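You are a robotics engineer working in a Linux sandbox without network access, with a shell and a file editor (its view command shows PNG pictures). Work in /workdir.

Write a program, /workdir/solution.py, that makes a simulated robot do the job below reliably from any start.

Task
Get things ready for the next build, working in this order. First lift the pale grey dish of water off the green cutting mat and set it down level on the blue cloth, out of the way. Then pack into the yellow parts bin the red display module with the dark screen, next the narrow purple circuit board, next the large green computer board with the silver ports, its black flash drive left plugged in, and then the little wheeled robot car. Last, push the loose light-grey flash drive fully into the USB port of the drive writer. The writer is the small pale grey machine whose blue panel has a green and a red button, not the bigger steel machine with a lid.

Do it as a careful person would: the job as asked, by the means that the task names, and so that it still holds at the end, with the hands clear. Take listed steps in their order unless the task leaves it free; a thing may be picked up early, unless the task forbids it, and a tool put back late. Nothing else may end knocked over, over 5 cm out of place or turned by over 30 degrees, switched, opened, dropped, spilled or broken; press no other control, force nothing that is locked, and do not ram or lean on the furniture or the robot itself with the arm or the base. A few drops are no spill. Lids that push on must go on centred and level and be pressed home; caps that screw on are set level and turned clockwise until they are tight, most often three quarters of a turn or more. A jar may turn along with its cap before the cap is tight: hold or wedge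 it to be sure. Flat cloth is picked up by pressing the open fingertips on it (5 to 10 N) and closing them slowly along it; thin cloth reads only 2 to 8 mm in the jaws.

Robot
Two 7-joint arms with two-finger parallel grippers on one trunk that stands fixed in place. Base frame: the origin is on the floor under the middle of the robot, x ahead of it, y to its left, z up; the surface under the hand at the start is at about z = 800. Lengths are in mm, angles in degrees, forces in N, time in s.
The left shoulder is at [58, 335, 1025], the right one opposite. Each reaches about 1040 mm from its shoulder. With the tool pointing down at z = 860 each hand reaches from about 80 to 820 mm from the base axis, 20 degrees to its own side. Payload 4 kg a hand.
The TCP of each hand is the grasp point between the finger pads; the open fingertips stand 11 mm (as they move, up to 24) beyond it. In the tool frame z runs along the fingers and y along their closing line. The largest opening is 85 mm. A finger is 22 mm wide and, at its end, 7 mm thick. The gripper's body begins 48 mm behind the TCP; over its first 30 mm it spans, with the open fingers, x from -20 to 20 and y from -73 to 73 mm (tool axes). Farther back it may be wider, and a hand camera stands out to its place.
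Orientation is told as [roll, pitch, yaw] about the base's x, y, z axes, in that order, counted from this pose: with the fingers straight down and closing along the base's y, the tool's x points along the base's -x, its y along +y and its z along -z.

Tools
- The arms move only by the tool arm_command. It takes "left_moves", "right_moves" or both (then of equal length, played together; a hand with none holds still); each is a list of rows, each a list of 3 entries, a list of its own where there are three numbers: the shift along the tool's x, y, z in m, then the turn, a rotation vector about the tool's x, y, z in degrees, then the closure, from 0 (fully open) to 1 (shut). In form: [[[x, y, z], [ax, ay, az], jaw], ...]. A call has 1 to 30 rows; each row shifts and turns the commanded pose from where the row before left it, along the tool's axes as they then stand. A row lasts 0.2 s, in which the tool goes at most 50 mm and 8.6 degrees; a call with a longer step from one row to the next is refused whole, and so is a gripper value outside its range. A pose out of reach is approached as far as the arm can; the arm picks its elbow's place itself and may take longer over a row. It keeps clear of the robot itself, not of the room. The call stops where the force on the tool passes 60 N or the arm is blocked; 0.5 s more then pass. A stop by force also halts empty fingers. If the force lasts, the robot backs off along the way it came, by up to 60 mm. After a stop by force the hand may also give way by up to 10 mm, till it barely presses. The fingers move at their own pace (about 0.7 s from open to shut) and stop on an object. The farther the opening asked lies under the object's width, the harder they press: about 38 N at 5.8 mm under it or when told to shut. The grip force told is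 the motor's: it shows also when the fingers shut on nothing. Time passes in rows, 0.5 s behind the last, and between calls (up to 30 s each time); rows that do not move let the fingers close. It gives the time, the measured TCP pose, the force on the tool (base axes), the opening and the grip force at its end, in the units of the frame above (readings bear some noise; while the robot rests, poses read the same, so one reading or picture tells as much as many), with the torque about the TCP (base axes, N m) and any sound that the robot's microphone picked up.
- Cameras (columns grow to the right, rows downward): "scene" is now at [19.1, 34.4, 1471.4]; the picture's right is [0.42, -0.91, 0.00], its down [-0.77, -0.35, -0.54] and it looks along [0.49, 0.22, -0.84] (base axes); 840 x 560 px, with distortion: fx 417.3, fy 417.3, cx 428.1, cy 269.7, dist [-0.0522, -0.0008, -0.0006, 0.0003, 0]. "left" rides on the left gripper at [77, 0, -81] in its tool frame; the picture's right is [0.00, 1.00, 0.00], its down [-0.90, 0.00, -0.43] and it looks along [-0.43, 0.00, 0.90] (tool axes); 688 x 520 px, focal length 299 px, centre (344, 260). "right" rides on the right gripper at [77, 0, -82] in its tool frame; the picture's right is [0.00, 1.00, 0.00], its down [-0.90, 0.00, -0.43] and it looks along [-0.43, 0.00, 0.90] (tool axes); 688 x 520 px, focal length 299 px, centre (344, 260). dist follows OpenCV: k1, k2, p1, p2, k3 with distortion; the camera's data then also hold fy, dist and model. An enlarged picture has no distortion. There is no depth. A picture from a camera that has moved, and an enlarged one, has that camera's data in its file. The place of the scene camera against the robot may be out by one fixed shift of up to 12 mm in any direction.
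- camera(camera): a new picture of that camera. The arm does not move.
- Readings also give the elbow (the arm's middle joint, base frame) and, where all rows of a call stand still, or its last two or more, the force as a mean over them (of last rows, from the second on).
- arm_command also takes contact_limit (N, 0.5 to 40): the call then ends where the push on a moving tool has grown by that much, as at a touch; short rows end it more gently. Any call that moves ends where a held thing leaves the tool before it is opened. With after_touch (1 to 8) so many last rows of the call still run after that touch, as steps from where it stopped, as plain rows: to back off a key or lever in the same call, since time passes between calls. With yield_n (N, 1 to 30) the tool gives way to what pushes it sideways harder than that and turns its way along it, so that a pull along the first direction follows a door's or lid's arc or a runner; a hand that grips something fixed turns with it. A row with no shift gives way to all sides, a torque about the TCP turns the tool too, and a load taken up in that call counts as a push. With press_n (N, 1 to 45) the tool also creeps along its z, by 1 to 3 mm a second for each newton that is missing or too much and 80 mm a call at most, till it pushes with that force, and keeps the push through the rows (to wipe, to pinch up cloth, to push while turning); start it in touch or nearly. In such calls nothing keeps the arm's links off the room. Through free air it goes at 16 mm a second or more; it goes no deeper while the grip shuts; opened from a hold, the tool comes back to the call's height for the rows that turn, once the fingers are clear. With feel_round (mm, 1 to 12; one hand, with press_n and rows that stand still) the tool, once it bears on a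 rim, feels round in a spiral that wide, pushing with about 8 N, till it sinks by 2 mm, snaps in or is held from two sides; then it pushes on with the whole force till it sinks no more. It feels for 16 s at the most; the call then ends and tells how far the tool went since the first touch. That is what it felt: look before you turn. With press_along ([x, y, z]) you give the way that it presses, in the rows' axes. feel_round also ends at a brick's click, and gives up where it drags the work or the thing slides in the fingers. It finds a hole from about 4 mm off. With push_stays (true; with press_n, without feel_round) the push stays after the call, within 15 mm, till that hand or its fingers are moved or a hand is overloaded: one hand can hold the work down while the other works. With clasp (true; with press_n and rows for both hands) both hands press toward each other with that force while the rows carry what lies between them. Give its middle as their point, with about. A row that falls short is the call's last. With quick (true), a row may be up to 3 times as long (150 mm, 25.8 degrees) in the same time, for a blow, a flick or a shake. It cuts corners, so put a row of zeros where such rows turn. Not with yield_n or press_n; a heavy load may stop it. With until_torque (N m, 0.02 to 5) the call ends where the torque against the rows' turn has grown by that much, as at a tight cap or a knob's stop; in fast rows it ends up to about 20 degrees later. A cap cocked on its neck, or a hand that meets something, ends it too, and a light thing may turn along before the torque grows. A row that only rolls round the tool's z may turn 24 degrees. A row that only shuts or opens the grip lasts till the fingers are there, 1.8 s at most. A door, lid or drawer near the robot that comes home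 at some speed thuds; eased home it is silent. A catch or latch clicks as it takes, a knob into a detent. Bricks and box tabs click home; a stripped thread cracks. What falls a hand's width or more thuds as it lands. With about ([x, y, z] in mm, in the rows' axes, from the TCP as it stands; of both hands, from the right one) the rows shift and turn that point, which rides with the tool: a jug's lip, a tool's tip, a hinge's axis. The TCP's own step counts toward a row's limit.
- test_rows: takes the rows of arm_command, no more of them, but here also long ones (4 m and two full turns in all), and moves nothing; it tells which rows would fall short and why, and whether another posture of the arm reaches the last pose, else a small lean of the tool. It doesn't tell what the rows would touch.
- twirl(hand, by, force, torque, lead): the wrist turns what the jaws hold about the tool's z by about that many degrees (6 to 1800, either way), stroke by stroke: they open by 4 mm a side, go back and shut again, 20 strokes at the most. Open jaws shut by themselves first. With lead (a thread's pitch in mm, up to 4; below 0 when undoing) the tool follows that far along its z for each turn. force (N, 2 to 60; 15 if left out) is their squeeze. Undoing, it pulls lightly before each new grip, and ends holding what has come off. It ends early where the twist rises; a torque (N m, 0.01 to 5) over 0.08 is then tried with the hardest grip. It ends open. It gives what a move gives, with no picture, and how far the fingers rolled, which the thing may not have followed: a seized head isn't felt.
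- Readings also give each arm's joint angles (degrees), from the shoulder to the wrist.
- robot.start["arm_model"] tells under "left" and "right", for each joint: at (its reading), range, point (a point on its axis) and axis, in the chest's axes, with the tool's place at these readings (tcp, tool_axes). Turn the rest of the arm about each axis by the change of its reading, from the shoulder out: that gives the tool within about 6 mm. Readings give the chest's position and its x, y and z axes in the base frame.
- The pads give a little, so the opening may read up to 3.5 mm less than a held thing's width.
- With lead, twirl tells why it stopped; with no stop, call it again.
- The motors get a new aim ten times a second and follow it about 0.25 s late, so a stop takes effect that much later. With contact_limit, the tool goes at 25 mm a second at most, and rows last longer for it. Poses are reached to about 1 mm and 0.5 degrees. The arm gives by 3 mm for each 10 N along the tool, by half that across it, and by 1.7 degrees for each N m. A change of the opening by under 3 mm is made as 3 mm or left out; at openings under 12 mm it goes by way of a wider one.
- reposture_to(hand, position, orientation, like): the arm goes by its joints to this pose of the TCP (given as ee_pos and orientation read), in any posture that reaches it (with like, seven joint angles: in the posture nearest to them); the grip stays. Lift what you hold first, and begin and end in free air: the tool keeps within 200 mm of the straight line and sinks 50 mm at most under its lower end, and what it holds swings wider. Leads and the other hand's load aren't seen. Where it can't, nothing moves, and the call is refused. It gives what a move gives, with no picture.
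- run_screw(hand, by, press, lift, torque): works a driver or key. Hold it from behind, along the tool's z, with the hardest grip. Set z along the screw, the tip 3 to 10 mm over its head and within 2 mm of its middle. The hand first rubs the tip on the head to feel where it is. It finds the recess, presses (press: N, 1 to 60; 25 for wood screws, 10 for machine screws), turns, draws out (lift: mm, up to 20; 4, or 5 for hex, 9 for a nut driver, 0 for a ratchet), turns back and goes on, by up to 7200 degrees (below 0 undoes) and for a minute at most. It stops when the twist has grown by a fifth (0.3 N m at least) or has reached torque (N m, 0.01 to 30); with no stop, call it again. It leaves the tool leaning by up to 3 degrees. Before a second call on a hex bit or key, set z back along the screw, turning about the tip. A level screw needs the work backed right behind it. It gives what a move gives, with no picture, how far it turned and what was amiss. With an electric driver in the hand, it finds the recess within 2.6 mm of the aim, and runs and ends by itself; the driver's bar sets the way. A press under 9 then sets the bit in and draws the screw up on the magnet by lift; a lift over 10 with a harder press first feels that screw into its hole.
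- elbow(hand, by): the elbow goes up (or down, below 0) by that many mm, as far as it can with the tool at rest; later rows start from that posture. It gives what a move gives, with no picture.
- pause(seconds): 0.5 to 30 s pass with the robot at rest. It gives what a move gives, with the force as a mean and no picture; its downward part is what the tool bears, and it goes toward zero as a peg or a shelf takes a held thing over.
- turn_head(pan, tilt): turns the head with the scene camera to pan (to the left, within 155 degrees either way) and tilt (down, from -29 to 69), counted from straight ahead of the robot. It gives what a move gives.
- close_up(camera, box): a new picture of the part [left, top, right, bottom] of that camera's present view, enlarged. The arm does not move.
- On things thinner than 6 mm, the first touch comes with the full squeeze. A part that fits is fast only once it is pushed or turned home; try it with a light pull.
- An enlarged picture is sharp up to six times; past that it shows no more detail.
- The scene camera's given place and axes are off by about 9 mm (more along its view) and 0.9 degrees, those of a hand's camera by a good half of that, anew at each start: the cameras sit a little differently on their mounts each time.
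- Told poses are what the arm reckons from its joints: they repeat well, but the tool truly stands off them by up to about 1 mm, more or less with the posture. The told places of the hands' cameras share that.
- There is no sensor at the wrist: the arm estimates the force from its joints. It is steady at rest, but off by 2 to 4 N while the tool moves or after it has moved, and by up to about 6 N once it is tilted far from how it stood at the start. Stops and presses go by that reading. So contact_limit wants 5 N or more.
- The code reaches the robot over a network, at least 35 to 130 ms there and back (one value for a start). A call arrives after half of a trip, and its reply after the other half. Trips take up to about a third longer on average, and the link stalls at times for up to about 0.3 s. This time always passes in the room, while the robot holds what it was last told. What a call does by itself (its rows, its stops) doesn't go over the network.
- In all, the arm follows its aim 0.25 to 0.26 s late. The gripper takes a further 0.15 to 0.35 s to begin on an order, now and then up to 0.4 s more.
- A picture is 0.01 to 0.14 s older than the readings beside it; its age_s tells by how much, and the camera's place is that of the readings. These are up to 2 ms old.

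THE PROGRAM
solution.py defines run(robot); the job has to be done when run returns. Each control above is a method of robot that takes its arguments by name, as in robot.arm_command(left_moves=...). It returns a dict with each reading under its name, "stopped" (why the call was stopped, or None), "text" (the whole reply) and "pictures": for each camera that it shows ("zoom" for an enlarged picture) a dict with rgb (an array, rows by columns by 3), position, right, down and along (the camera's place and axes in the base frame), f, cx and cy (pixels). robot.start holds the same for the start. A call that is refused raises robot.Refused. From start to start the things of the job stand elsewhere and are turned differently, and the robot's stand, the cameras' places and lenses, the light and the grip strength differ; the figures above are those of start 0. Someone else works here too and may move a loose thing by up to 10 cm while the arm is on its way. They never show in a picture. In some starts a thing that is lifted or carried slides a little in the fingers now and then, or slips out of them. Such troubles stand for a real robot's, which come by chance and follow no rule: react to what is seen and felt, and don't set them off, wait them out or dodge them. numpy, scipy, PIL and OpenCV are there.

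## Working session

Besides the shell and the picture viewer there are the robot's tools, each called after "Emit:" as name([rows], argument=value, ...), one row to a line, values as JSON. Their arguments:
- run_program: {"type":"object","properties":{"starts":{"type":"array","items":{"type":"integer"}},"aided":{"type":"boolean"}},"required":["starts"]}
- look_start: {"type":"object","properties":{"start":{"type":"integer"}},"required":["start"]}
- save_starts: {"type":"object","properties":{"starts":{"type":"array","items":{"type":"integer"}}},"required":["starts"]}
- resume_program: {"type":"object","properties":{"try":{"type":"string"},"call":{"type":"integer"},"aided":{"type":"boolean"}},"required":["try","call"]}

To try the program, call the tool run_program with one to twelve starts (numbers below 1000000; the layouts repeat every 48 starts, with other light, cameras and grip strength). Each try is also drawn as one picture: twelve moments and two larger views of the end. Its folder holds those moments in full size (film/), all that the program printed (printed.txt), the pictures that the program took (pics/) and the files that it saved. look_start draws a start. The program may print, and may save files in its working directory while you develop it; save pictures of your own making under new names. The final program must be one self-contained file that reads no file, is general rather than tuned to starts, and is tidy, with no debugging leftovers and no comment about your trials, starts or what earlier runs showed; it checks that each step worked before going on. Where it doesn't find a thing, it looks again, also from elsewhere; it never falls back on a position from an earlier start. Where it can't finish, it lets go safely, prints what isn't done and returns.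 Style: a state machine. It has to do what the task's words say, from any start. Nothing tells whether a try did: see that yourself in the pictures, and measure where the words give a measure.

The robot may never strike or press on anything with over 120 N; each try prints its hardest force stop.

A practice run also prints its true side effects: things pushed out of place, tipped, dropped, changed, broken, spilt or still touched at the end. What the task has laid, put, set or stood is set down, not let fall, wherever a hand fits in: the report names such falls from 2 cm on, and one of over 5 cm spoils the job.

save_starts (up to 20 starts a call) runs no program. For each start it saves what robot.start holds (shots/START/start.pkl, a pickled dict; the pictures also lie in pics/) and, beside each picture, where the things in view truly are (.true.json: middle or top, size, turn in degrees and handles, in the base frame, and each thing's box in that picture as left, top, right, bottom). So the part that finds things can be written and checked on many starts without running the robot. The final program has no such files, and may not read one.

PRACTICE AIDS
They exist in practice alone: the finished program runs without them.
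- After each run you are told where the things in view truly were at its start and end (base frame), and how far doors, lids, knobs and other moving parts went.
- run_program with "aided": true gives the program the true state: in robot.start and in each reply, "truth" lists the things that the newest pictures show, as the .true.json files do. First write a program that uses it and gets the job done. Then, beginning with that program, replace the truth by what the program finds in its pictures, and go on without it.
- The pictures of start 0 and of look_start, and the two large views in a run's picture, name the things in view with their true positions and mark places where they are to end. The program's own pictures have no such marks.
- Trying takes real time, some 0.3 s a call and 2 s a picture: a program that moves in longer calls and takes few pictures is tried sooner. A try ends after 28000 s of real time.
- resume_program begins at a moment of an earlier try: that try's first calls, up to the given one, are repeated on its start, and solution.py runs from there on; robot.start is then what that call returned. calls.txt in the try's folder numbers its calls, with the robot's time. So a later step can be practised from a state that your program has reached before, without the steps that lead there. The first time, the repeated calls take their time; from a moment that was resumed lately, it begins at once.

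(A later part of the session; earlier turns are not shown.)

```bash
cd /workdir && cat src/b_arm.py src/c_space.py
```

```text
# ---------------------------------------------------------------- the arm's kinematics

class Chain:
    """Joint model of one arm, used to foresee reach, joint limits and where the links go."""

    def __init__(self, model, chest):
        self.at = np.array(model["at"])
        self.limits = np.array(model["range"])
        self.points = apply(chest, model["point"])
        self.axes = unit(np.array(model["axis"]) @ chest[:3, :3].T)
        axes = Rotation.from_matrix(np.array(model["tool_axes"]).T).as_matrix()
        self.tool = chest @ pose(model["tcp"], axes)
        self.shoulder = self.points[1]
        self.hand_length = np.linalg.norm(self.points[5] - self.tool[:3, 3])
        self.span = np.linalg.norm(np.diff(self.points[1:6:2], axis=0), axis=1).sum()

    def forward(self, joints):
        """Tool pose, and a point on and the direction of each joint axis."""
        moved, points, axes = np.eye(4), [], []
        for point, axis, spin in zip(self.points, self.axes, turn(self.axes * (joints - self.at)[:, None])):
            points.append(apply(moved, point))
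            axes.append(moved[:3, :3] @ axis)
            moved = moved @ pose(point - spin @ point, spin)
        return moved @ self.tool, np.array(points), np.array(axes)

    def track(self, joints, target, rounds=2, raise_elbow=0.0, drift=np.zeros(7)):
        """Smallest joint change that brings the tool to a nearby target; the last two arguments swing the elbow."""
        for _ in range(rounds):
            tool, points, axes = self.forward(joints)
            jacobian = np.vstack([np.cross(axes, tool[:3, 3] - points).T / 300, axes.T])
            error = np.r_[(target[:3, 3] - tool[:3, 3]) / 300,
                          tool[:3, :3] @ np.radians(turn_between(tool, target))]
            solver = jacobian.T @ np.linalg.inv(jacobian @ jacobian.T + 2e-4 * np.eye(6))
            wish = drift + np.r_[np.cross(axes[:3], points[3] - points[:3])[:, 2], np.zeros(4)] * raise_elbow / 400
            change = solver @ error + wish - solver @ jacobian @ wish
            joints = joints + np.degrees(change / max(1.0, np.abs(change).max() / 0.5))
        return joints

    def slack(self, target):
        """How many mm the arm is short of being stretched out, with the tool at this pose."""
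        wrist = target[:3, 3] - self.hand_length * target[:3, 2]
        return self.span - np.linalg.norm(wrist - self.shoulder)

    def leeway(self, joints):
        """Degrees to the nearest joint limit; the elbow's stretch is judged by slack instead."""
        room = np.minimum(joints - self.limits[:, 0], self.limits[:, 1] - joints)
        room[[0, 2, 4, 6]] -= 12
        room[3] = self.limits[3, 1] - joints[3]
        return room.min()

    def posture(self, target):
        """Joint angles for a tool pose with the elbow up, or None where there are none."""
        if self.slack(target) < 4:
            return None
        joints = self.track(np.array([0.0, 35, 0, 70, 0, 70, 0]), target, 12)
        joints = self.track(self.track(joints, target, 12, raise_elbow=0.8), target)
        options = []
        for flip_shoulder, flip_wrist in itertools.product((0, 1), repeat=2):
            option = joints + 180 * np.array([flip_shoulder, 0, flip_shoulder, 0, flip_wrist, 0, flip_wrist])
            option[[1, 5]] *= [1 - 2 * flip_shoulder, 1 - 2 * flip_wrist]
            options.append((option + 180) % 360 - 180)
        joints = max(options, key=lambda q: 3 * min(self.leeway(q), 15) - 0.1 * np.abs(q[[0, 2, 4]]).sum())
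        for _ in range(10):
            if abs(joints[6]) > 158:
                joints = self.track(self.track(joints, target, 1, drift=-0.3 * np.sign(joints) * np.eye(7)[6]), target)
        tool = self.forward(joints)[0]
        reached = distance(tool, target) < 3 and angle(tool, target) < 1
        return joints if reached and self.leeway(joints) > 0 else None


# ---------------------------------------------------------------- the robot

class Link:
    """The robot, and the newest readings it gave."""

    def __init__(self, robot):
        self.robot = robot
        self.start = robot.start
        self.readings = dict(robot.start)
        self.sounds = []

    def call(self, name, **arguments):
        try:
            reply = getattr(self.robot, name)(**arguments)
        except self.robot.Refused as refusal:
            raise Trouble(f"{name} was refused: {refusal}") from refusal
        self.readings.update(reply)
        self.sounds += [line for line in reply["text"].splitlines() if line.startswith("heard")]
        return reply


class Camera:
    def __init__(self, link, name):
        self.link, self.name = link, name
        self.correction = np.eye(4)
        self.last = View(link.start["pictures"][name])

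    def picture(self):
        self.last = View(self.link.call("camera", camera=self.name)["pictures"][self.name], self.correction)
        return self.last

    def close_up(self, points):
        """An enlarged picture of the part of the view that holds these points."""
        size = np.array(self.last.rgb.shape[1::-1])
        pixels = self.last.project(points)
        low, high = np.clip(pixels.min(axis=0), 0, size), np.clip(pixels.max(axis=0), 0, size)
        half = size / 2 * np.clip(((high - low) / size).max(), 1 / 6, 0.95)
        middle = np.clip((low + high) / 2, half, size - half)
        box = [int(round(v)) for v in (*(middle - half), *(middle + half))]
        return View(self.link.call("close_up", camera=self.name, box=box)["pictures"]["zoom"], self.correction)


class Arm:
    def __init__(self, link, side):
        self.link, self.side = link, side
        self.sign = 1 if side == "left" else -1
        chest = pose(link.readings["chest position"], np.array(link.readings["chest axes"]).T)
        self.chain = Chain(link.readings["arm_model"][side], chest)
        self.camera = Camera(link, side)
        self.mount = inverse(self.pose) @ self.camera.last.told
        self.closure = 0.0

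    def read(self, name):
        return np.array(self.link.readings[f"{self.side}_{name}"], float)

    @property
    def pose(self):
        axes = Rotation.from_euler("xyz", self.read("orientation"), degrees=True).as_matrix()
        return pose(self.read("ee_pos"), axes @ FINGERS_DOWN)

    @property
    def joints(self):
        return self.read("joint angles")

    @property
    def width(self):
        return float(self.read("gripper_width"))

    def send(self, rows, **options):
        """Play rows of (shift in mm, turn in degrees); tells why they were stopped, if they were."""
        rows = [[[float(v) / 1000 for v in shift], [float(v) for v in spin], self.closure] for shift, spin in rows]
        for first in range(0, len(rows), 30):
            reply = self.link.call("arm_command", **{f"{self.side}_moves": rows[first:first + 30]}, **options)
            if reply["stopped"]:
                return reply["stopped"]
        return None

    def follow(self, poses, rest=2, **options):
        rows = [(apply(inverse(a), b[:3, 3]), turn_between(a, b)) for a, b in zip([self.pose, *poses], poses)]
        return self.send(rows + [(np.zeros(3), np.zeros(3))] * rest, **options)

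    def line(self, target, step=40, step_deg=8, **options):
        return self.follow(blend(self.pose, target, step, step_deg), **options)

    def set_width(self, width):
        self.closure = float(np.clip(1 - width / 85, 0, 1))
        self.follow([], rest=4)
        return self.width

    def reposture(self, target, joints):
        orientation = Rotation.from_matrix(target[:3, :3] @ FINGERS_DOWN).as_euler("xyz", degrees=True)
        return self.link.call("reposture_to", hand=self.side, position=target[:3, 3].tolist(),
                              orientation=orientation.tolist(), like=joints.tolist())["stopped"]

    def bulk(self):
        """Blocks round the hand and the links, for the other arm to keep clear of."""
        points = self.chain.forward(self.joints)[1][[1, 3, 5]]
        blocks = [Block(self.pose, (-20, 20), (-73, 73), (-100, 24)), Block(self.pose, (-53, 96), (-48, 48), (-320, -83))]
        for start, end in zip(points, points[1:]):
            axes = Rotation.align_vectors([end - start], [UP])[0].as_matrix()
            blocks.append(Block(pose(start, axes), (0, 0), (0, 0), (-40, np.linalg.norm(end - start) + 40), rounding=52))
        return blocks

    def facing(self, point, axes, span):
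        """The tool pose with these axes whose camera looks straight at a point from a distance."""
        return pose(point - axes @ apply(self.mount, (0, 0, span)), axes)

    def close_up(self, points):
        self.camera.last.pose = self.pose @ self.mount @ self.camera.correction
        return self.camera.close_up(points)


# ---------------------------------------------------------------- free space

class Block:
    """A box given by its bounds in a frame; `rounding` widens it like a cylinder about its z."""

    def __init__(self, frame, xs, ys, zs, rounding=0.0):
        bounds = np.sort([xs, ys, zs], axis=1)
        self.pose = frame @ pose(bounds.mean(axis=1))
        self.half = np.diff(bounds, axis=1)[:, 0] / 2
        self.rounding = rounding

    def gaps(self, points):
        """Signed distances of points from the block."""
        out = np.abs(apply(inverse(self.pose), points)) - self.half
        level = np.linalg.norm(np.maximum(out[..., :2], 0), axis=-1) + np.minimum(out[..., :2].max(axis=-1), 0)
        level, tall = level - self.rounding, out[..., 2]
        return np.hypot(np.maximum(level, 0), np.maximum(tall, 0)) + np.minimum(np.maximum(level, tall), 0)

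    def crossed(self, origin, points):
        """Which of the straight lines from the origin to the points pass through the block."""
        start = apply(inverse(self.pose), origin)
        way = apply(inverse(self.pose), points) - start
        half = self.half + [self.rounding + 1, self.rounding + 1, 1]
        bounds = np.sort([(side * half - start) / np.where(way == 0, 1e-9, way) for side in (-1, 1)], axis=0)
        return np.maximum(bounds[0].max(axis=1), 0) < np.minimum(bounds[1].min(axis=1), 1)

    def outline(self, spacing):
        """Points along the block's edges."""
        if self.rounding:
            around = np.linspace(0, 2 * np.pi, 16, endpoint=False)
            heights = np.linspace(-self.half[2], self.half[2], int(self.half[2] / spacing) + 2)
            return apply(self.pose, [(self.rounding * np.cos(a), self.rounding * np.sin(a), z)
                                     for a in around for z in heights])
        points = []
        for axis in range(3):
            ticks = [(-h, h) for h in self.half]
            ticks[axis] = np.linspace(-self.half[axis], self.half[axis], int(2 * self.half[axis] / spacing) + 2)
            points.extend(itertools.product(*ticks))
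        return apply(self.pose, np.unique(points, axis=0))


def fingertip(width):
    """How far the fingertips stand beyond the TCP at an opening."""
    return float(np.interp(width, [0, 17, 34, 59, 72, 85], [24, 23.8, 22.7, 18.8, 15.5, 11]))


def hand_blocks(width, frame=np.eye(4)):
    """The gripper with its cameras, at an opening; the two pads come first."""
    tip, inner = fingertip(width), width / 2
    blocks = [Block(frame, (-11, 11), (s * inner, s * (inner + 7)), (tip - 38, tip)) for s in (1, -1)]
    for s in (1, -1):
        low, high = np.array([s * (inner + 24), tip - 55]), np.array([s * (56 + 0.05 * width), -64 - 0.32 * width])
        link = frame @ pose((0, *low), turn((np.degrees(np.arctan2(low[0] - high[0], high[1] - low[1])), 0, 0)))
        blocks += [Block(frame, (-9, 9), (s * (inner + 7), s * (inner + 13)), (tip - 46, tip - 6)),
                   Block(frame, (-19, 19), (s * inner, s * (inner + 22)), (tip - 75, tip - 44)),
                   Block(link, (-14, 14), (-6, 6), (-6, np.linalg.norm(high - low) + 6))]
    camera = frame @ pose((77, 0, -84), turn((0, -25.5, 0)))
    return blocks + [Block(frame, (-20, 20), (-42, 42), (-105, -50)),
                     Block(frame, (-53, -30), (-15, 15), (-122, -83)),
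                     Block(camera, (-13, 13), (-14, 14), (-29, -4)),
                     Block(frame, (37, 70), (-6, 6), (-128, -103)),
                     Block(frame, (30, 78), (-48, 48), (-168, -136)),
                     Block(frame, (0, 0), (0, 0), (-250, -100), rounding=38)]


def outline(blocks, spacing):
    return np.vstack([block.outline(spacing) for block in blocks])


def gap(blocks, points):
    return min((block.gaps(points).min() for block in blocks), default=np.inf)


class Pilot:
    """Takes one arm from pose to pose by routes that were checked against the room."""

    LINK_RADIUS = 52

    def __init__(self, arm, room):
        self.arm, self.room = arm, room
        self.load = np.zeros((0, 3))

    def body(self, width=None):
        """Points on the hand with its load, or on the bare hand at another opening."""
        if width:
            return outline(hand_blocks(width), 25)
        return np.vstack([self.body(self.arm.width + 1), self.load])

    def clearance(self, joints, body, blocks):
        tool, points, _ = self.arm.chain.forward(joints)
        links = np.vstack([np.linspace(points[3], points[5], 8), np.linspace(points[5], points[6], 4)[1:-1]])
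        return min(gap(blocks, apply(tool, body)), gap(blocks, links) - self.LINK_RADIUS)

    def rehearse(self, joints, poses, body=None, blocks=(), margin=0.0):
        """The joints at the end of these poses, or None where the arm would fall short or come too near."""
        chain = self.arm.chain
        least = min(-3.0, chain.leeway(joints) - 1)
        for target in poses:
            joints = chain.track(joints, target, 3)
            tool = chain.forward(joints)[0]
            if distance(tool, target) > 4 or angle(tool, target) > 2 or chain.leeway(joints) < least:
                return None
            if blocks and self.clearance(joints, body, blocks) < margin:
                return None
        return joints

    def stage(self, axes):
        """A pose with these axes in the open, in front of the arm's shoulder."""
        wrist = np.array([330.0, self.arm.sign * 300, 1100 - 260 * min(axes[2, 2], 0)])
        return pose(wrist + self.arm.chain.hand_length * axes[:, 2], axes)

    def routes(self, start, goal):
        """Lists of waypoints, the plainest first."""
        yield [goal]
        top = max(start[2, 3], goal[2, 3])
        for back, rise in ((0, 0), (0, 50), (60, 30), (60, 100), (0, 130), (130, 60), (130, 160), (220, 180)):
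            over = [shifted(p, (0, 0, top + rise - p[2, 3])) for p in (start, goal)]
            for p in over:
                p[:3, 3] += back * np.clip(p[0, 3] / 300 - 1, 0, 1) * unit((self.arm.chain.shoulder - p[:3, 3]) * [1, 1, 0])
            yield [*over, goal]
        for rise in (40, 120):
            yield [shifted(start, rise * UP), self.stage(start[:3, :3]), self.stage(goal[:3, :3]),
                   shifted(goal, rise * UP), goal]

    def route(self, joints, start, goal, step=40, step_deg=8):
        """Row poses of a clear way from start to goal and the joints at its end, or None."""
        body, blocks = self.body(), self.room.obstacles(self.arm)
        final = self.arm.chain.posture(goal)
        if final is None:
            return None
        margin = min(18, min(self.clearance(q, body, blocks) for q in (joints, final)) - 2)
        for waypoints in self.routes(start, goal):
            for long_way in (False, True):
                poses = [p for a, b in zip([start, *waypoints], waypoints) for p in blend(a, b, step, step_deg, long_way)]
                end = self.rehearse(joints, poses, body, blocks, margin)
                if end is not None:
                    return poses, end
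        return None

    def unwind(self, goal):
        """Go by the joints, in the open, into the posture from which the goal is reached."""
        arm = self.arm
        joints = arm.chain.posture(goal)
        if joints is None:
            raise Trouble(f"a pose is out of the {arm.side} arm's reach")
        stage = self.stage(goal[:3, :3])
        back = self.route(joints, goal, stage)
        joints = back[1] if back else arm.chain.posture(stage)
        away = self.route(arm.joints, arm.pose, self.stage(arm.pose[:3, :3]))
        if away:
            arm.follow(away[0])
        if joints is None or arm.reposture(stage, joints):
            raise Trouble(f"the {arm.side} arm cannot change its posture")

    def go(self, goal, step=40, step_deg=8):
        arm = self.arm
        for attempt in range(3):
            way = self.route(arm.joints, arm.pose, goal, step, step_deg)
            if way is None or (attempt == 2 and distance(arm.pose, goal) > 4):
                self.unwind(goal)
                way = self.route(arm.joints, arm.pose, goal, step, step_deg)
            if way is None:
                break
            stopped = arm.follow(way[0])
            if stopped:
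                raise Trouble(f"the {arm.side} arm was stopped on its way: {stopped}")
            if distance(arm.pose, goal) < 4 and angle(arm.pose, goal) < 2:
                return
        raise Trouble(f"the {arm.side} arm finds no clear way")

    def usable(self, target, margin=12, width=None, alone=False):
        """Whether the arm can stand at a pose; alone, the other arm is taken to be out of the way."""
        joints = self.arm.chain.posture(target)
        blocks = self.room.obstacles(None if alone else self.arm)
        return joints is not None and self.clearance(joints, self.body(width), blocks) >= margin

    def park(self):
        self.go(pose((270, self.arm.sign * 540, 1090), tool_axes(180)))
```

```bash
cd /workdir && cat src/d_sight.py src/e_shapes.py src/f_things.py
```

```text
# ---------------------------------------------------------------- finding known shapes in pictures

class Face:
    """A level, rounded rectangle of one colour, as the top of a part that stands on the thing."""

    def __init__(self, xs, ys, z, colour, radius=0.0, corners=None, edges=True):
        self.z, self.colour, self.edges = z, colour, edges
        if corners is None:
            arc = np.radians(np.linspace(0, 90, 6 if radius else 1))
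            pivots = [(xs[1] - radius, ys[1] - radius), (xs[0] + radius, ys[1] - radius),
                      (xs[0] + radius, ys[0] + radius), (xs[1] - radius, ys[0] + radius)]
            corners = [(x + radius * np.cos(a), y + radius * np.sin(a))
                       for k, (x, y) in enumerate(pivots) for a in arc + k * np.pi / 2]
        self.corners = np.array(corners, float)

    def border(self, spacing):
        """Evenly spaced points round the face, and the border's direction at each."""
        loop = np.vstack([self.corners, self.corners[:1]])
        run = np.r_[0, np.cumsum(np.linalg.norm(np.diff(loop, axis=0), axis=1))]
        count = max(8, int(run[-1] / spacing))
        marks = (np.arange(count) + 0.5) * run[-1] / count
        behind, points, ahead = (np.column_stack([np.interp(marks + d, run, loop[:, 0]),
                                                  np.interp(marks + d, run, loop[:, 1]), np.full(count, self.z)])
                                 for d in (-0.05, 0, 0.05))
        return points, unit(ahead - behind)


def disc(x, y, radius, z, colour):
    return Face((x - radius, x + radius), (y - radius, y + radius), z, colour, radius)


def sample(image, pixels):
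    pixels = np.ascontiguousarray(pixels, np.float32).reshape(len(pixels), -1, 2)
    return cv2.remap(image, pixels[..., 0], pixels[..., 1], cv2.INTER_LINEAR, borderMode=cv2.BORDER_REPLICATE)


def tones(rgb):
    """Colour values on a scale on which an edge counts alike in light and in shade."""
    return 40 * np.log(np.asarray(rgb, np.float32) + 30)


def edge_field(image):
    """Edge directions as doubled-angle vectors, of length near one wherever there is a clear edge."""
    smooth = cv2.GaussianBlur(tones(image), (0, 0), 0.9)
    gx, gy = (cv2.Sobel(smooth, -1, *order, scale=1 / 8) for order in ((1, 0), (0, 1)))
    xx, yy, xy = (gx * gx).sum(axis=2), (gy * gy).sum(axis=2), (gx * gy).sum(axis=2)
    return np.dstack([xx - yy, 2 * xy]) / (xx + yy + 9)[..., None]


class Shape:
    """How a thing looks from above: faces in its own frame, whose origin is the middle of its underside."""

    def __init__(self, faces, grain, slope=0.0, lines=()):
        self.grain, self.slope = grain, slope
        self.radius = max(np.linalg.norm(face.corners, axis=1).max() for face in faces)
        size = int(4 * self.radius) + 9
        self.owner = np.full((size, size), -1, np.int32)
        for k, face in enumerate(faces):
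            cv2.fillPoly(self.owner, [np.round(16 * (2 * face.corners + size // 2)).astype(np.int32)], k, shift=4)
        self.tops = np.array([face.z for face in faces] + [-99.0])
        borders = [face.border(1.5 * grain) for face in faces if face.edges]
        for start, end in np.array(lines, float).reshape(-1, 2, 3):
            points = np.linspace(start, end, int(np.linalg.norm(end - start) / grain / 1.5) + 2)
            borders.append((points, np.tile(unit(end - start), (len(points), 1))))
        self.points, self.tangents = (self.tilted(np.vstack(part)) for part in zip(*borders))
        ticks = np.arange(-self.radius, self.radius, 2.3 * grain)
        grid = np.array(list(itertools.product(ticks, ticks)))
        owners = self.owner_at(grid)
        inside = np.array([k >= 0 and faces[k].colour is not None for k in owners])
        self.spots = self.tilted(np.column_stack([grid, self.tops[owners]])[inside])
        self.colours = np.array([faces[k].colour for k in owners[inside]], float)
        self.weights = np.bincount(owners[inside])[owners[inside]] ** -0.6
        self.level = np.median(self.points[:, 2])

    def tilted(self, points):
        return points + self.slope * points[:, :1] * UP

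    def owner_at(self, points):
        size = len(self.owner)
        cells = np.clip(np.round(2 * points[..., :2] + size // 2).astype(int), 0, size - 1)
        return self.owner[cells[..., 1], cells[..., 0]]

    def exposed(self, points, eye):
        """Which points no higher part of the thing hides from an eye in the thing's frame."""
        way = points[:, None] + unit(eye - points)[:, None] * np.geomspace(2, 120, 14)[:, None]
        return np.all(self.tops[self.owner_at(way)] + self.slope * way[..., 0] < way[..., 2] + 0.3, axis=1)

    def shown(self, points, view, place):
        return self.exposed(points, apply(inverse(place), view.pose[:3, 3])) & view.shows(apply(place, points))

    def likeness(self, view, place):
        """From 0 to 1, how well the colours in the picture suit the thing at this pose."""
        seen = self.shown(self.spots, view, place)
        if seen.sum() < 0.1 * len(seen):
            return 0.0
        found = sample(view.rgb, view.project(apply(place, self.spots[seen])))[:, 0]
        off = np.log(found + 12.0) - np.log(self.colours[seen] + 12)
        light = off.mean(axis=1)
        tint = np.linalg.norm(off - light[:, None], axis=1)
        light -= np.clip(np.median(light), -0.6, 0.5)
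        return np.average(np.exp(-(tint / 0.3) ** 2 - (light / 0.7) ** 2), weights=self.weights[seen])

    def guesses(self, view, frame, half, turns=180, count=40):
        """Poses in the plane of a frame at which the picture's edges run like the thing's, with a rating."""
        margin = self.radius + 20 * self.grain
        half = self.grain * np.ceil((np.broadcast_to(half, 2) + margin) / self.grain)
        flat, inside = view.flatten(frame @ pose((0, 0, self.level)), half, 1 / self.grain)
        field = edge_field(flat) * cv2.erode(inside.astype(np.uint8), np.ones((5, 5), np.uint8))[..., None]
        middle = int(margin / self.grain) - 1
        step = np.degrees(1.8 * self.grain / self.radius)
        best, best_yaw = -1.0, 0.0
        for yaw in np.linspace(-turns, turns, int(2 * turns / step) + 2):
            eye = apply(inverse(frame @ upright(0, 0, 0, yaw)), view.pose[:3, 3])
            seen = self.exposed(self.points, eye)
            points, spin = self.points[seen], turn((0, 0, yaw))
            points = points + (self.level - points[:, 2:]) * (eye - points) / (eye[2] - points[:, 2:])
            cells = np.clip(np.round(points @ spin.T / self.grain).astype(int) + middle, 0, 2 * middle)
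            along = self.tangents[seen] @ spin.T
            stencil = np.zeros((2 * middle + 1, 2 * middle + 1, 2), np.float32)
            np.add.at(stencil, (cells[:, 1], cells[:, 0]),
                      np.column_stack([along[:, 1] ** 2 - along[:, 0] ** 2, -2 * along[:, 0] * along[:, 1]]))
            score = cv2.matchTemplate(field, stencil / len(points), cv2.TM_CCORR)
            best, best_yaw = np.maximum(score, best), np.where(score > best, yaw, best_yaw)
        rows, columns = np.nonzero(best == cv2.dilate(best, np.ones((5, 5), np.uint8)))
        found = []
        for k in np.argsort(-best[rows, columns])[:count]:
            x, y = (np.array([columns[k], rows[k]]) + middle) * self.grain - half
            for flip in (0, 180) if turns == 180 else (0,):
                place = frame @ upright(x, y, 0, best_yaw[rows[k], columns[k]] + flip)
                found.append((best[rows[k], columns[k]] * self.likeness(view, place), place))
        return [place for _, place in sorted(found, key=lambda pair: -pair[0])]

    def edges_near(self, view, place, reach):
        """For the thing's visible border points: the nearest clear edge across each, in pixels."""
        seen = self.shown(self.points, view, place)
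        points = apply(place, self.points[seen])
        pixels = view.project(points)
        along = unit(view.project(points + 0.1 * self.tangents[seen] @ place[:3, :3].T) - pixels)
        across = along[:, ::-1] * [1, -1]
        scale = view.focal[0] / distance(view.pose, place)
        reach = max(1.5, reach * scale)
        offsets = np.linspace(-reach, reach, 25)
        width = max(0.7, 0.12 * self.grain * scale, reach / 8)
        profiles = [sum(sample(view.tones, (pixels + side * along)[:, None] + (offsets + d)[:, None] * across[:, None])
                        for side in np.array([-0.5, 0, 0.5]) * self.grain * scale) / 3 for d in (width, -width)]
        strength = np.linalg.norm(profiles[0] - profiles[1], axis=2)
        peaks = (strength[:, 1:-1] >= strength[:, :-2]) & (strength[:, 1:-1] > strength[:, 2:])
        pick = 1 + np.argmax(peaks * strength[:, 1:-1] * np.exp(-(offsets[1:-1] / reach) ** 2), axis=1)
        before, top, after = (strength[np.arange(len(pick)), pick + d] for d in (-1, 0, 1))
        offset = offsets[pick] + (reach / 24) * np.clip((after - before) / (2 * top - before - after + 1e-6), -1, 1)
        weight = peaks.any(axis=1) * top ** 2 / (top ** 2 + 25)
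        return self.points[seen], pixels + offset[:, None] * across, across / scale, weight, offset / scale

    def fit(self, views, place, play=(99, 99, 3, 0.3, 0.3, 99), pivot=None, reaches=(2.5, 1.5, 1.0, 0.7)):
        """The pose nearby that suits the edges best; `play` is how far it may shift and turn in the pivot's axes."""
        pivot = place if pivot is None else pivot
        mount, delta = inverse(pivot) @ place, np.zeros(6)
        for reach in self.grain * np.array(reaches):
            found = [(view, *self.edges_near(view, place, reach)) for view in views
                     if self.shown(self.points, view, place).sum() > 8]
            for _ in range(3):
                normal, pull = np.diag(1 / np.square(play)), -delta / np.square(play)
                for view, points, pixels, across, weight, _ in found:
                    misses = np.array([((view.project(apply(nudged(pivot, delta + d) @ mount, points)) - pixels) * across).sum(1)
                                       for d in np.vstack([np.zeros(6), 0.01 * np.eye(6)])])
                    slopes = (misses[1:] - misses[0]) / 0.01
                    trust = weight / (1 + (misses[0] / (0.35 * reach)) ** 2) / self.grain ** 2
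                    normal, pull = normal + (slopes * trust) @ slopes.T, pull - (slopes * trust) @ misses[0]
                delta = delta + np.linalg.solve(normal, pull)
            place = nudged(pivot, delta) @ mount
        return place

    def rating(self, view, place):
        """From 0 to 1, how well edges and colours together bear the pose out."""
        if self.shown(self.points, view, place).sum() < 0.2 * len(self.points):
            return 0.0
        *_, weight, offset = self.edges_near(view, place, 1.5 * self.grain)
        blur = np.hypot(0.5 * self.grain, 0.7 * distance(view.pose, place) / view.focal[0])
        return (weight * np.exp(-(offset / blur) ** 2)).mean() * np.sqrt(self.likeness(view, place))

    def find(self, view, frame, half, turns=180, **fitting):
        """The best pose within `half` of the frame's origin, and its rating."""
        places = [self.fit([view], place, **fitting) for place in [frame, *self.guesses(view, frame, half, turns)[:4]]]
        return max(((place, self.rating(view, place)) for place in places), key=lambda pair: pair[1])


# ---------------------------------------------------------------- how the things of the job look

SILVER, WHITE, BLACK = (165, 168, 165), (200, 208, 205), (50, 54, 54)

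MAT = Shape([Face((-150, 150), (-225, 225), 3, (35, 80, 80), 8)], grain=4.0)

CLOTH = Shape([Face((-110, 110), (-109, 109), 2, (58, 80, 100))], grain=6.0)

DISH = Shape([Face((-42, 42), (-61.5, 61.5), 1, None, 13),
              Face((-42.7, 42.7), (-62.3, 62.3), 32, (165, 180, 190), 13),
              Face((-40.2, 40.2), (-59.8, 59.8), 31.9, (125, 138, 143), 10.5)], grain=1.5)

DISPLAY = Shape([Face((-43, 43), (-25, 25), 5.6, (170, 65, 80), 1),
                 Face((-36.3, 32.8), (-25, 25), 8.7, WHITE),
                 Face((-34.8, 26.2), (-22.5, 22.5), 8.7, (50, 66, 75)),
                 Face((26.2, 30), (-22.5, 22.5), 8.7, (62, 105, 200))], grain=1.0, slope=0.105)

PURPLE_BOARD = Shape([Face(None, None, 10, (68, 70, 95), corners=[(-31.4, -14.2), (26.8, -14.2), (32.9, -8.5),
                                                                  (32.9, 8.5), (26.8, 14.2), (-31.4, 14.2)]),
                      Face((8, 22.8), (-8, 8), 12.2, SILVER, 2),
                      Face((-32.7, -25), (-9.6, -1.2), 13.1, SILVER),
                      Face((-31.3, -25.1), (1.5, 9.4), 14.6, WHITE),
                      Face((28.8, 31.3), (-3.2, 5.4), 11.2, (85, 115, 145)),
                      Face((-10.8, 0.8), (-6.8, 4.6), 10, None)], grain=0.8)

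GREEN_BOARD = Shape([Face((-46.2, 40.6), (-28.4, 28.4), 2, (50, 90, 74), 3),
                     Face((-22.6, -8.2), (-2.9, 11.4), 6.6, SILVER),
                     Face((-4, 6), (-5.1, 12.9), 3, (71, 82, 85)),
                     Face((-20.2, -6.2), (-29.9, -20), 7.1, (120, 122, 115)),
                     Face((-38.6, -30.6), (-29.9, -22.1), 5.1, (120, 122, 115)),
                     Face((-39, 12.3), (22.7, 27.7), 6, BLACK, edges=False),
                     disc(-33.7, 15, 6.1, 5.1, SILVER),
                     Face((26.4, 43.8), (-24.5, -10.5), 17.5, SILVER),
                     Face((25.8, 43.5), (-6.1, 7.9), 17.8, SILVER),
                     Face((22, 43.5), (10.6, 26.6), 16, SILVER),
                     Face((43.6, 77.3), (-7.6, 9.7), 16.8, (69, 75, 78), 5)], grain=1.0)

CAR = Shape([Face((-2.1, 51.5), (-28, 40), 19, (185, 205, 218), 2),
             Face((29, 48.8), (-8.1, 14.2), 29, (190, 75, 80)),
             *(Face((43, 52.5), ys, 28.5, (95, 140, 105)) for ys in ((-17.6, -8), (15.7, 25.2))),
             *(Face((-33.6, -21.5), ys, 21.6, WHITE) for ys in ((-50, -20.5), (21, 51))),
             *(Face((-46.5, -8.5), ys, 22, BLACK, edges=False) for ys in ((-62.5, -52.5), (52.5, 62.5))),
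             *(disc(48.4, y, 4.4, 14.5, SILVER) for y in (-53.5, 54.7))], grain=1.3)

DRIVE = Shape([Face((-22.9, 11), (-8.3, 8.3), 5.4, (42, 42, 44), 6, edges=False),
               Face((-16.4, 11), (-7.35, 7.35), 5.8, (138, 135, 133), 2.2),
               Face((11, 23), (-6, 6), 5.7, (125, 120, 108)),
               disc(-19.4, 0, 2.7, 5.6, None)], grain=0.7)

PORT = Shape([Face((-10.1, 10.1), (-6.1, 6.1), 0, SILVER, 2.3), Face((-6.3, 6.3), (-2.5, 2.5), 0, (45, 47, 47))], grain=0.5)

WRITER = Shape([Face((-65, 65), (-74, 74), 3, None, 6),
                Face((-65, 65), (-74, 10), 29.5, SILVER, 6),
                Face((-61.1, 61.1), (-69.5, 2.9), 31, (59, 91, 130), 4),
                Face((-0.2, 16.2), (-36.3, -22.7), 35, (67, 149, 97), 3),
                Face((31.8, 48.4), (-36.3, -22.7), 35, (176, 78, 63), 3),
                Face((-45.3, -25.1), (-36.7, -24.5), 43, (140, 142, 140), 2.3),
                Face((-41.5, -28.9), (-33.1, -28.1), 43, (35, 37, 37)),
                Face((-64.5, 64.5), (4, 74), 78, WHITE)], grain=2.0)

BIN = Shape([Face((-68, 68), (-110.5, 110.5), 4, (125, 98, 24), edges=False)], grain=2.0, lines=[
    *([(s * x, -113, 125), (s * x, 113, 125)] for s in (-1, 1) for x in (72.5, 75)),
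    *([(-70, y, z), (70, y, z)] for y, z in ((117.5, 125), (115, 125))),
    [(-62, -116.3, 65), (62, -116.3, 65)],
    *([(s * 63, -117.5, 125), end] for s in (-1, 1) for end in ((s * 71, -117.5, 125), (s * 63, -116.3, 65)))])


# ---------------------------------------------------------------- the things and the room

FLOOR, RIM = 4.0, 125.0
PORT_ON_WRITER = pose((-35.6, -30.4, 43))
DRIVE_AXIS = pose((0, 0, 3.5))
OTHER_FACE = DRIVE_AXIS @ pose(axes=turn((180, 0, 0))) @ inverse(DRIVE_AXIS)

Grip = collections.namedtuple("Grip", "pose width opening")
Spot = collections.namedtuple("Spot", "pose room height")


def grip(x, y, lowest, width, opening, yaw, tilt=0):
    """A hold from above in a thing's frame; tilt raises the camera's side of the hand."""
    axes = turn((0, 0, yaw)) @ turn((0, tilt, 0)) @ FINGERS_DOWN
    tip = np.array([x, y, lowest + 11 * abs(np.sin(np.radians(tilt)))])
    return Grip(pose(tip - fingertip(width) * axes[:, 2], axes), width, opening)


def drive_grip(x, lean, roll):
    """A hold of the drive in mid air; lean is the angle between the fingers and the way the plug points."""
    width = 7 if roll % 180 else 17
    axes = turn((roll, 0, 0)) @ turn((0, lean - 90, 0)) @ FINGERS_DOWN
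    return Grip(DRIVE_AXIS @ pose((x, 0, 0) - (fingertip(width) - 6) * axes[:, 2], axes), width, width + 16)


PLUG_END_GRIPS = [drive_grip(13, 90, roll) for roll in (0, 180)]
TAIL_GRIPS = [drive_grip(-15, lean, roll) for lean in (65, 55, 72, 45, 35, 25) for roll in (0, 180, 90, 270)]


class Thing:
    """Something to be found: its look, its bulk, the ways to hold it, where it goes and its last known pose."""

    def __init__(self, name, shape, solids=(), grips=(), goal=None, berth=None, sure=0.4, two_faced=False):
        self.name, self.shape, self.solids, self.grips = name, shape, solids, grips
        self.goal, self.berth, self.sure, self.two_faced = goal, berth, sure, two_faced
        self.points = outline(self.blocks(np.eye(4)), 8) if solids else shape.points
        self.pose = None

    @property
    def tops(self):
        """Points on the upper side, for judging how near a finger may come."""
        return apply(self.pose, np.vstack([self.shape.points, self.shape.spots]))

    def blocks(self, place):
        return [Block(place, *bounds) for bounds in self.solids]

    def surroundings(self, place, margin=20):
        return apply(place, self.points * (1 + margin / self.shape.radius))


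def bin_walls(place):
    """The bin's walls as blocks; the rear one is as thick as its ledge."""
    front = place @ pose((0, -110.5, FLOOR), turn((2.2, 0, 0)))
    walls = [Block(place, (-75, 75), (104, 118), (0, RIM)), Block(front, (-75, 75), (-6, 0), (0, 62))]
    for s in (-1, 1):
        side = place @ pose((s * 68, 0, FLOOR), turn((0, s * 2.2, 0)))
        walls += [Block(side, (0, s * 7), (-118, 118), (0, RIM - FLOOR)),
                  Block(front, (s * 63, s * 75), (-6, 0), (0, RIM - FLOOR))]
    return walls


def make_things():
    """A berth is (place along the bin, roll of the hand away from the nearer end wall)."""
    cloth = Thing("blue cloth", CLOTH)
    box = Thing("parts bin", BIN, [((-76, 76), (-118, 118), (0, RIM + 1))], sure=0.3)
    writer = Thing("drive writer", WRITER, [((-65, 65), (-74, 74), (0, 35)), ((-65, 65), (3, 74), (0, 78)),
                                            ((-46, -25), (-37, -24), (0, 43))], sure=0.38)
    dish = Thing("dish of water", DISH, [((-43, 43), (-62.5, 62.5), (0, 32))],
                 [grip(s * 41.5, 0, 13, 2.5, 24, yaw) for s in (-1, 1) for yaw in (90, -90)], cloth)
    display = Thing("display module", DISPLAY, [((-43, 43), (-25, 25), (0, 12.5))],
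                    [grip(x, 1, 2, 50, 56, yaw, tilt) for x in (0, 12, 24, 26, 28, 30, 32, 34) for yaw in (0, 180)
                     for tilt in (14, 22)], box, berth=(57, 18))
    purple = Thing("purple circuit board", PURPLE_BOARD,
                   [((-33, 27), (-14.2, 14.2), (0, 14.6)), ((27, 33), (-11, 11), (0, 11))],
                   [grip(x, 0, 2.5, 28.4, 37, yaw, tilt) for x in (-10, 0, 10) for yaw in (0, 180)
                    for tilt in (14, 22)], box, berth=(-81, -24))
    green = Thing("green computer board", GREEN_BOARD,
                  [((-46.2, 40.6), (-28.4, 28.4), (0, 2)), ((-44, 22), (-30, 27.7), (0, 11)),
                   ((22, 44), (-24.5, 26.6), (0, 18)), ((44, 78), (-8, 10), (9, 18))],
                  [grip(34, 1, 4, 51, 62, yaw, tilt) for yaw in (0, 180) for tilt in (14, 22)], box, berth=(-16, 0))
    car = Thing("robot car", CAR, [((-66, 54), (-50, 50), (8, 14)), ((0, 54), (-62, 62), (0, 14)),
                                   ((-46.5, -8.5), (-62.5, 62.5), (0, 38)), ((-2, 52), (-28, 40), (14, 30))],
                [grip(x, 6, 14.5, 68, 78, yaw, tilt) for x in (12, 22) for yaw in (0, 180) for tilt in (0, 8)],
                box, berth=(16, 0), sure=0.3)
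    drive = Thing("flash drive", DRIVE, [((-23, 11), (-8.5, 8.5), (0, 7)), ((11, 23), (-6, 6), (1.2, 5.8))],
                  [grip(x, 0, 0.5, 17, 33, 0, -tilt) for x in (13, -11) for tilt in (0, 10, 20, 30)],
                  writer, sure=0.56, two_faced=True)
    return types.SimpleNamespace(mat=Thing("cutting mat", MAT, sure=0.3), cloth=cloth, bin=box, writer=writer, dish=dish,
                                 display=display, purple=purple, green=green, car=car, drive=drive)


class Room:
    """What the arms keep clear of. The bench's fixed furniture is placed by the cutting mat."""

    CLUTTER = 45.0

    def __init__(self, things):
        self.things = things
        self.arms = []

    def furniture(self):
        blocks = [Block(np.eye(4), (-300, 90), (-210, 210), (0, 1650))]
        if self.things.mat.pose is None:
            return blocks + [Block(np.eye(4), (100, 1200), (-1200, 1200), (0, BENCH + 150))]
        mat = self.things.mat.pose
        return blocks + [Block(mat, (111, 111), (56, 56), (418, 600), rounding=48),
                         Block(mat, (165, 600), (-1000, 1000), (490, 600)),
                         Block(mat, (300, 600), (86, 1000), (0, 500)),
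                         Block(mat, (175, 600), (-1000, -230), (0, 190)),
                         Block(mat, (170, 600), (190, 1000), (0, 190)),
                         Block(mat, (-130, 600), (330, 1000), (0, 130)),
                         Block(mat, (-40, 600), (-1000, -320), (0, 56))]

    def obstacles(self, arm=None):
        """Furniture, clutter, bin and writer; for an arm, also the other arm."""
        blocks = self.furniture() + [Block(np.eye(4), (100, 1200), (-1200, 1200), (0, BENCH + self.CLUTTER))]
        for thing in (self.things.bin, self.things.writer):
            if thing.pose is not None:
                blocks += thing.blocks(thing.pose)
        return blocks + [block for other in self.arms if arm and other is not arm for block in other.bulk()]
```

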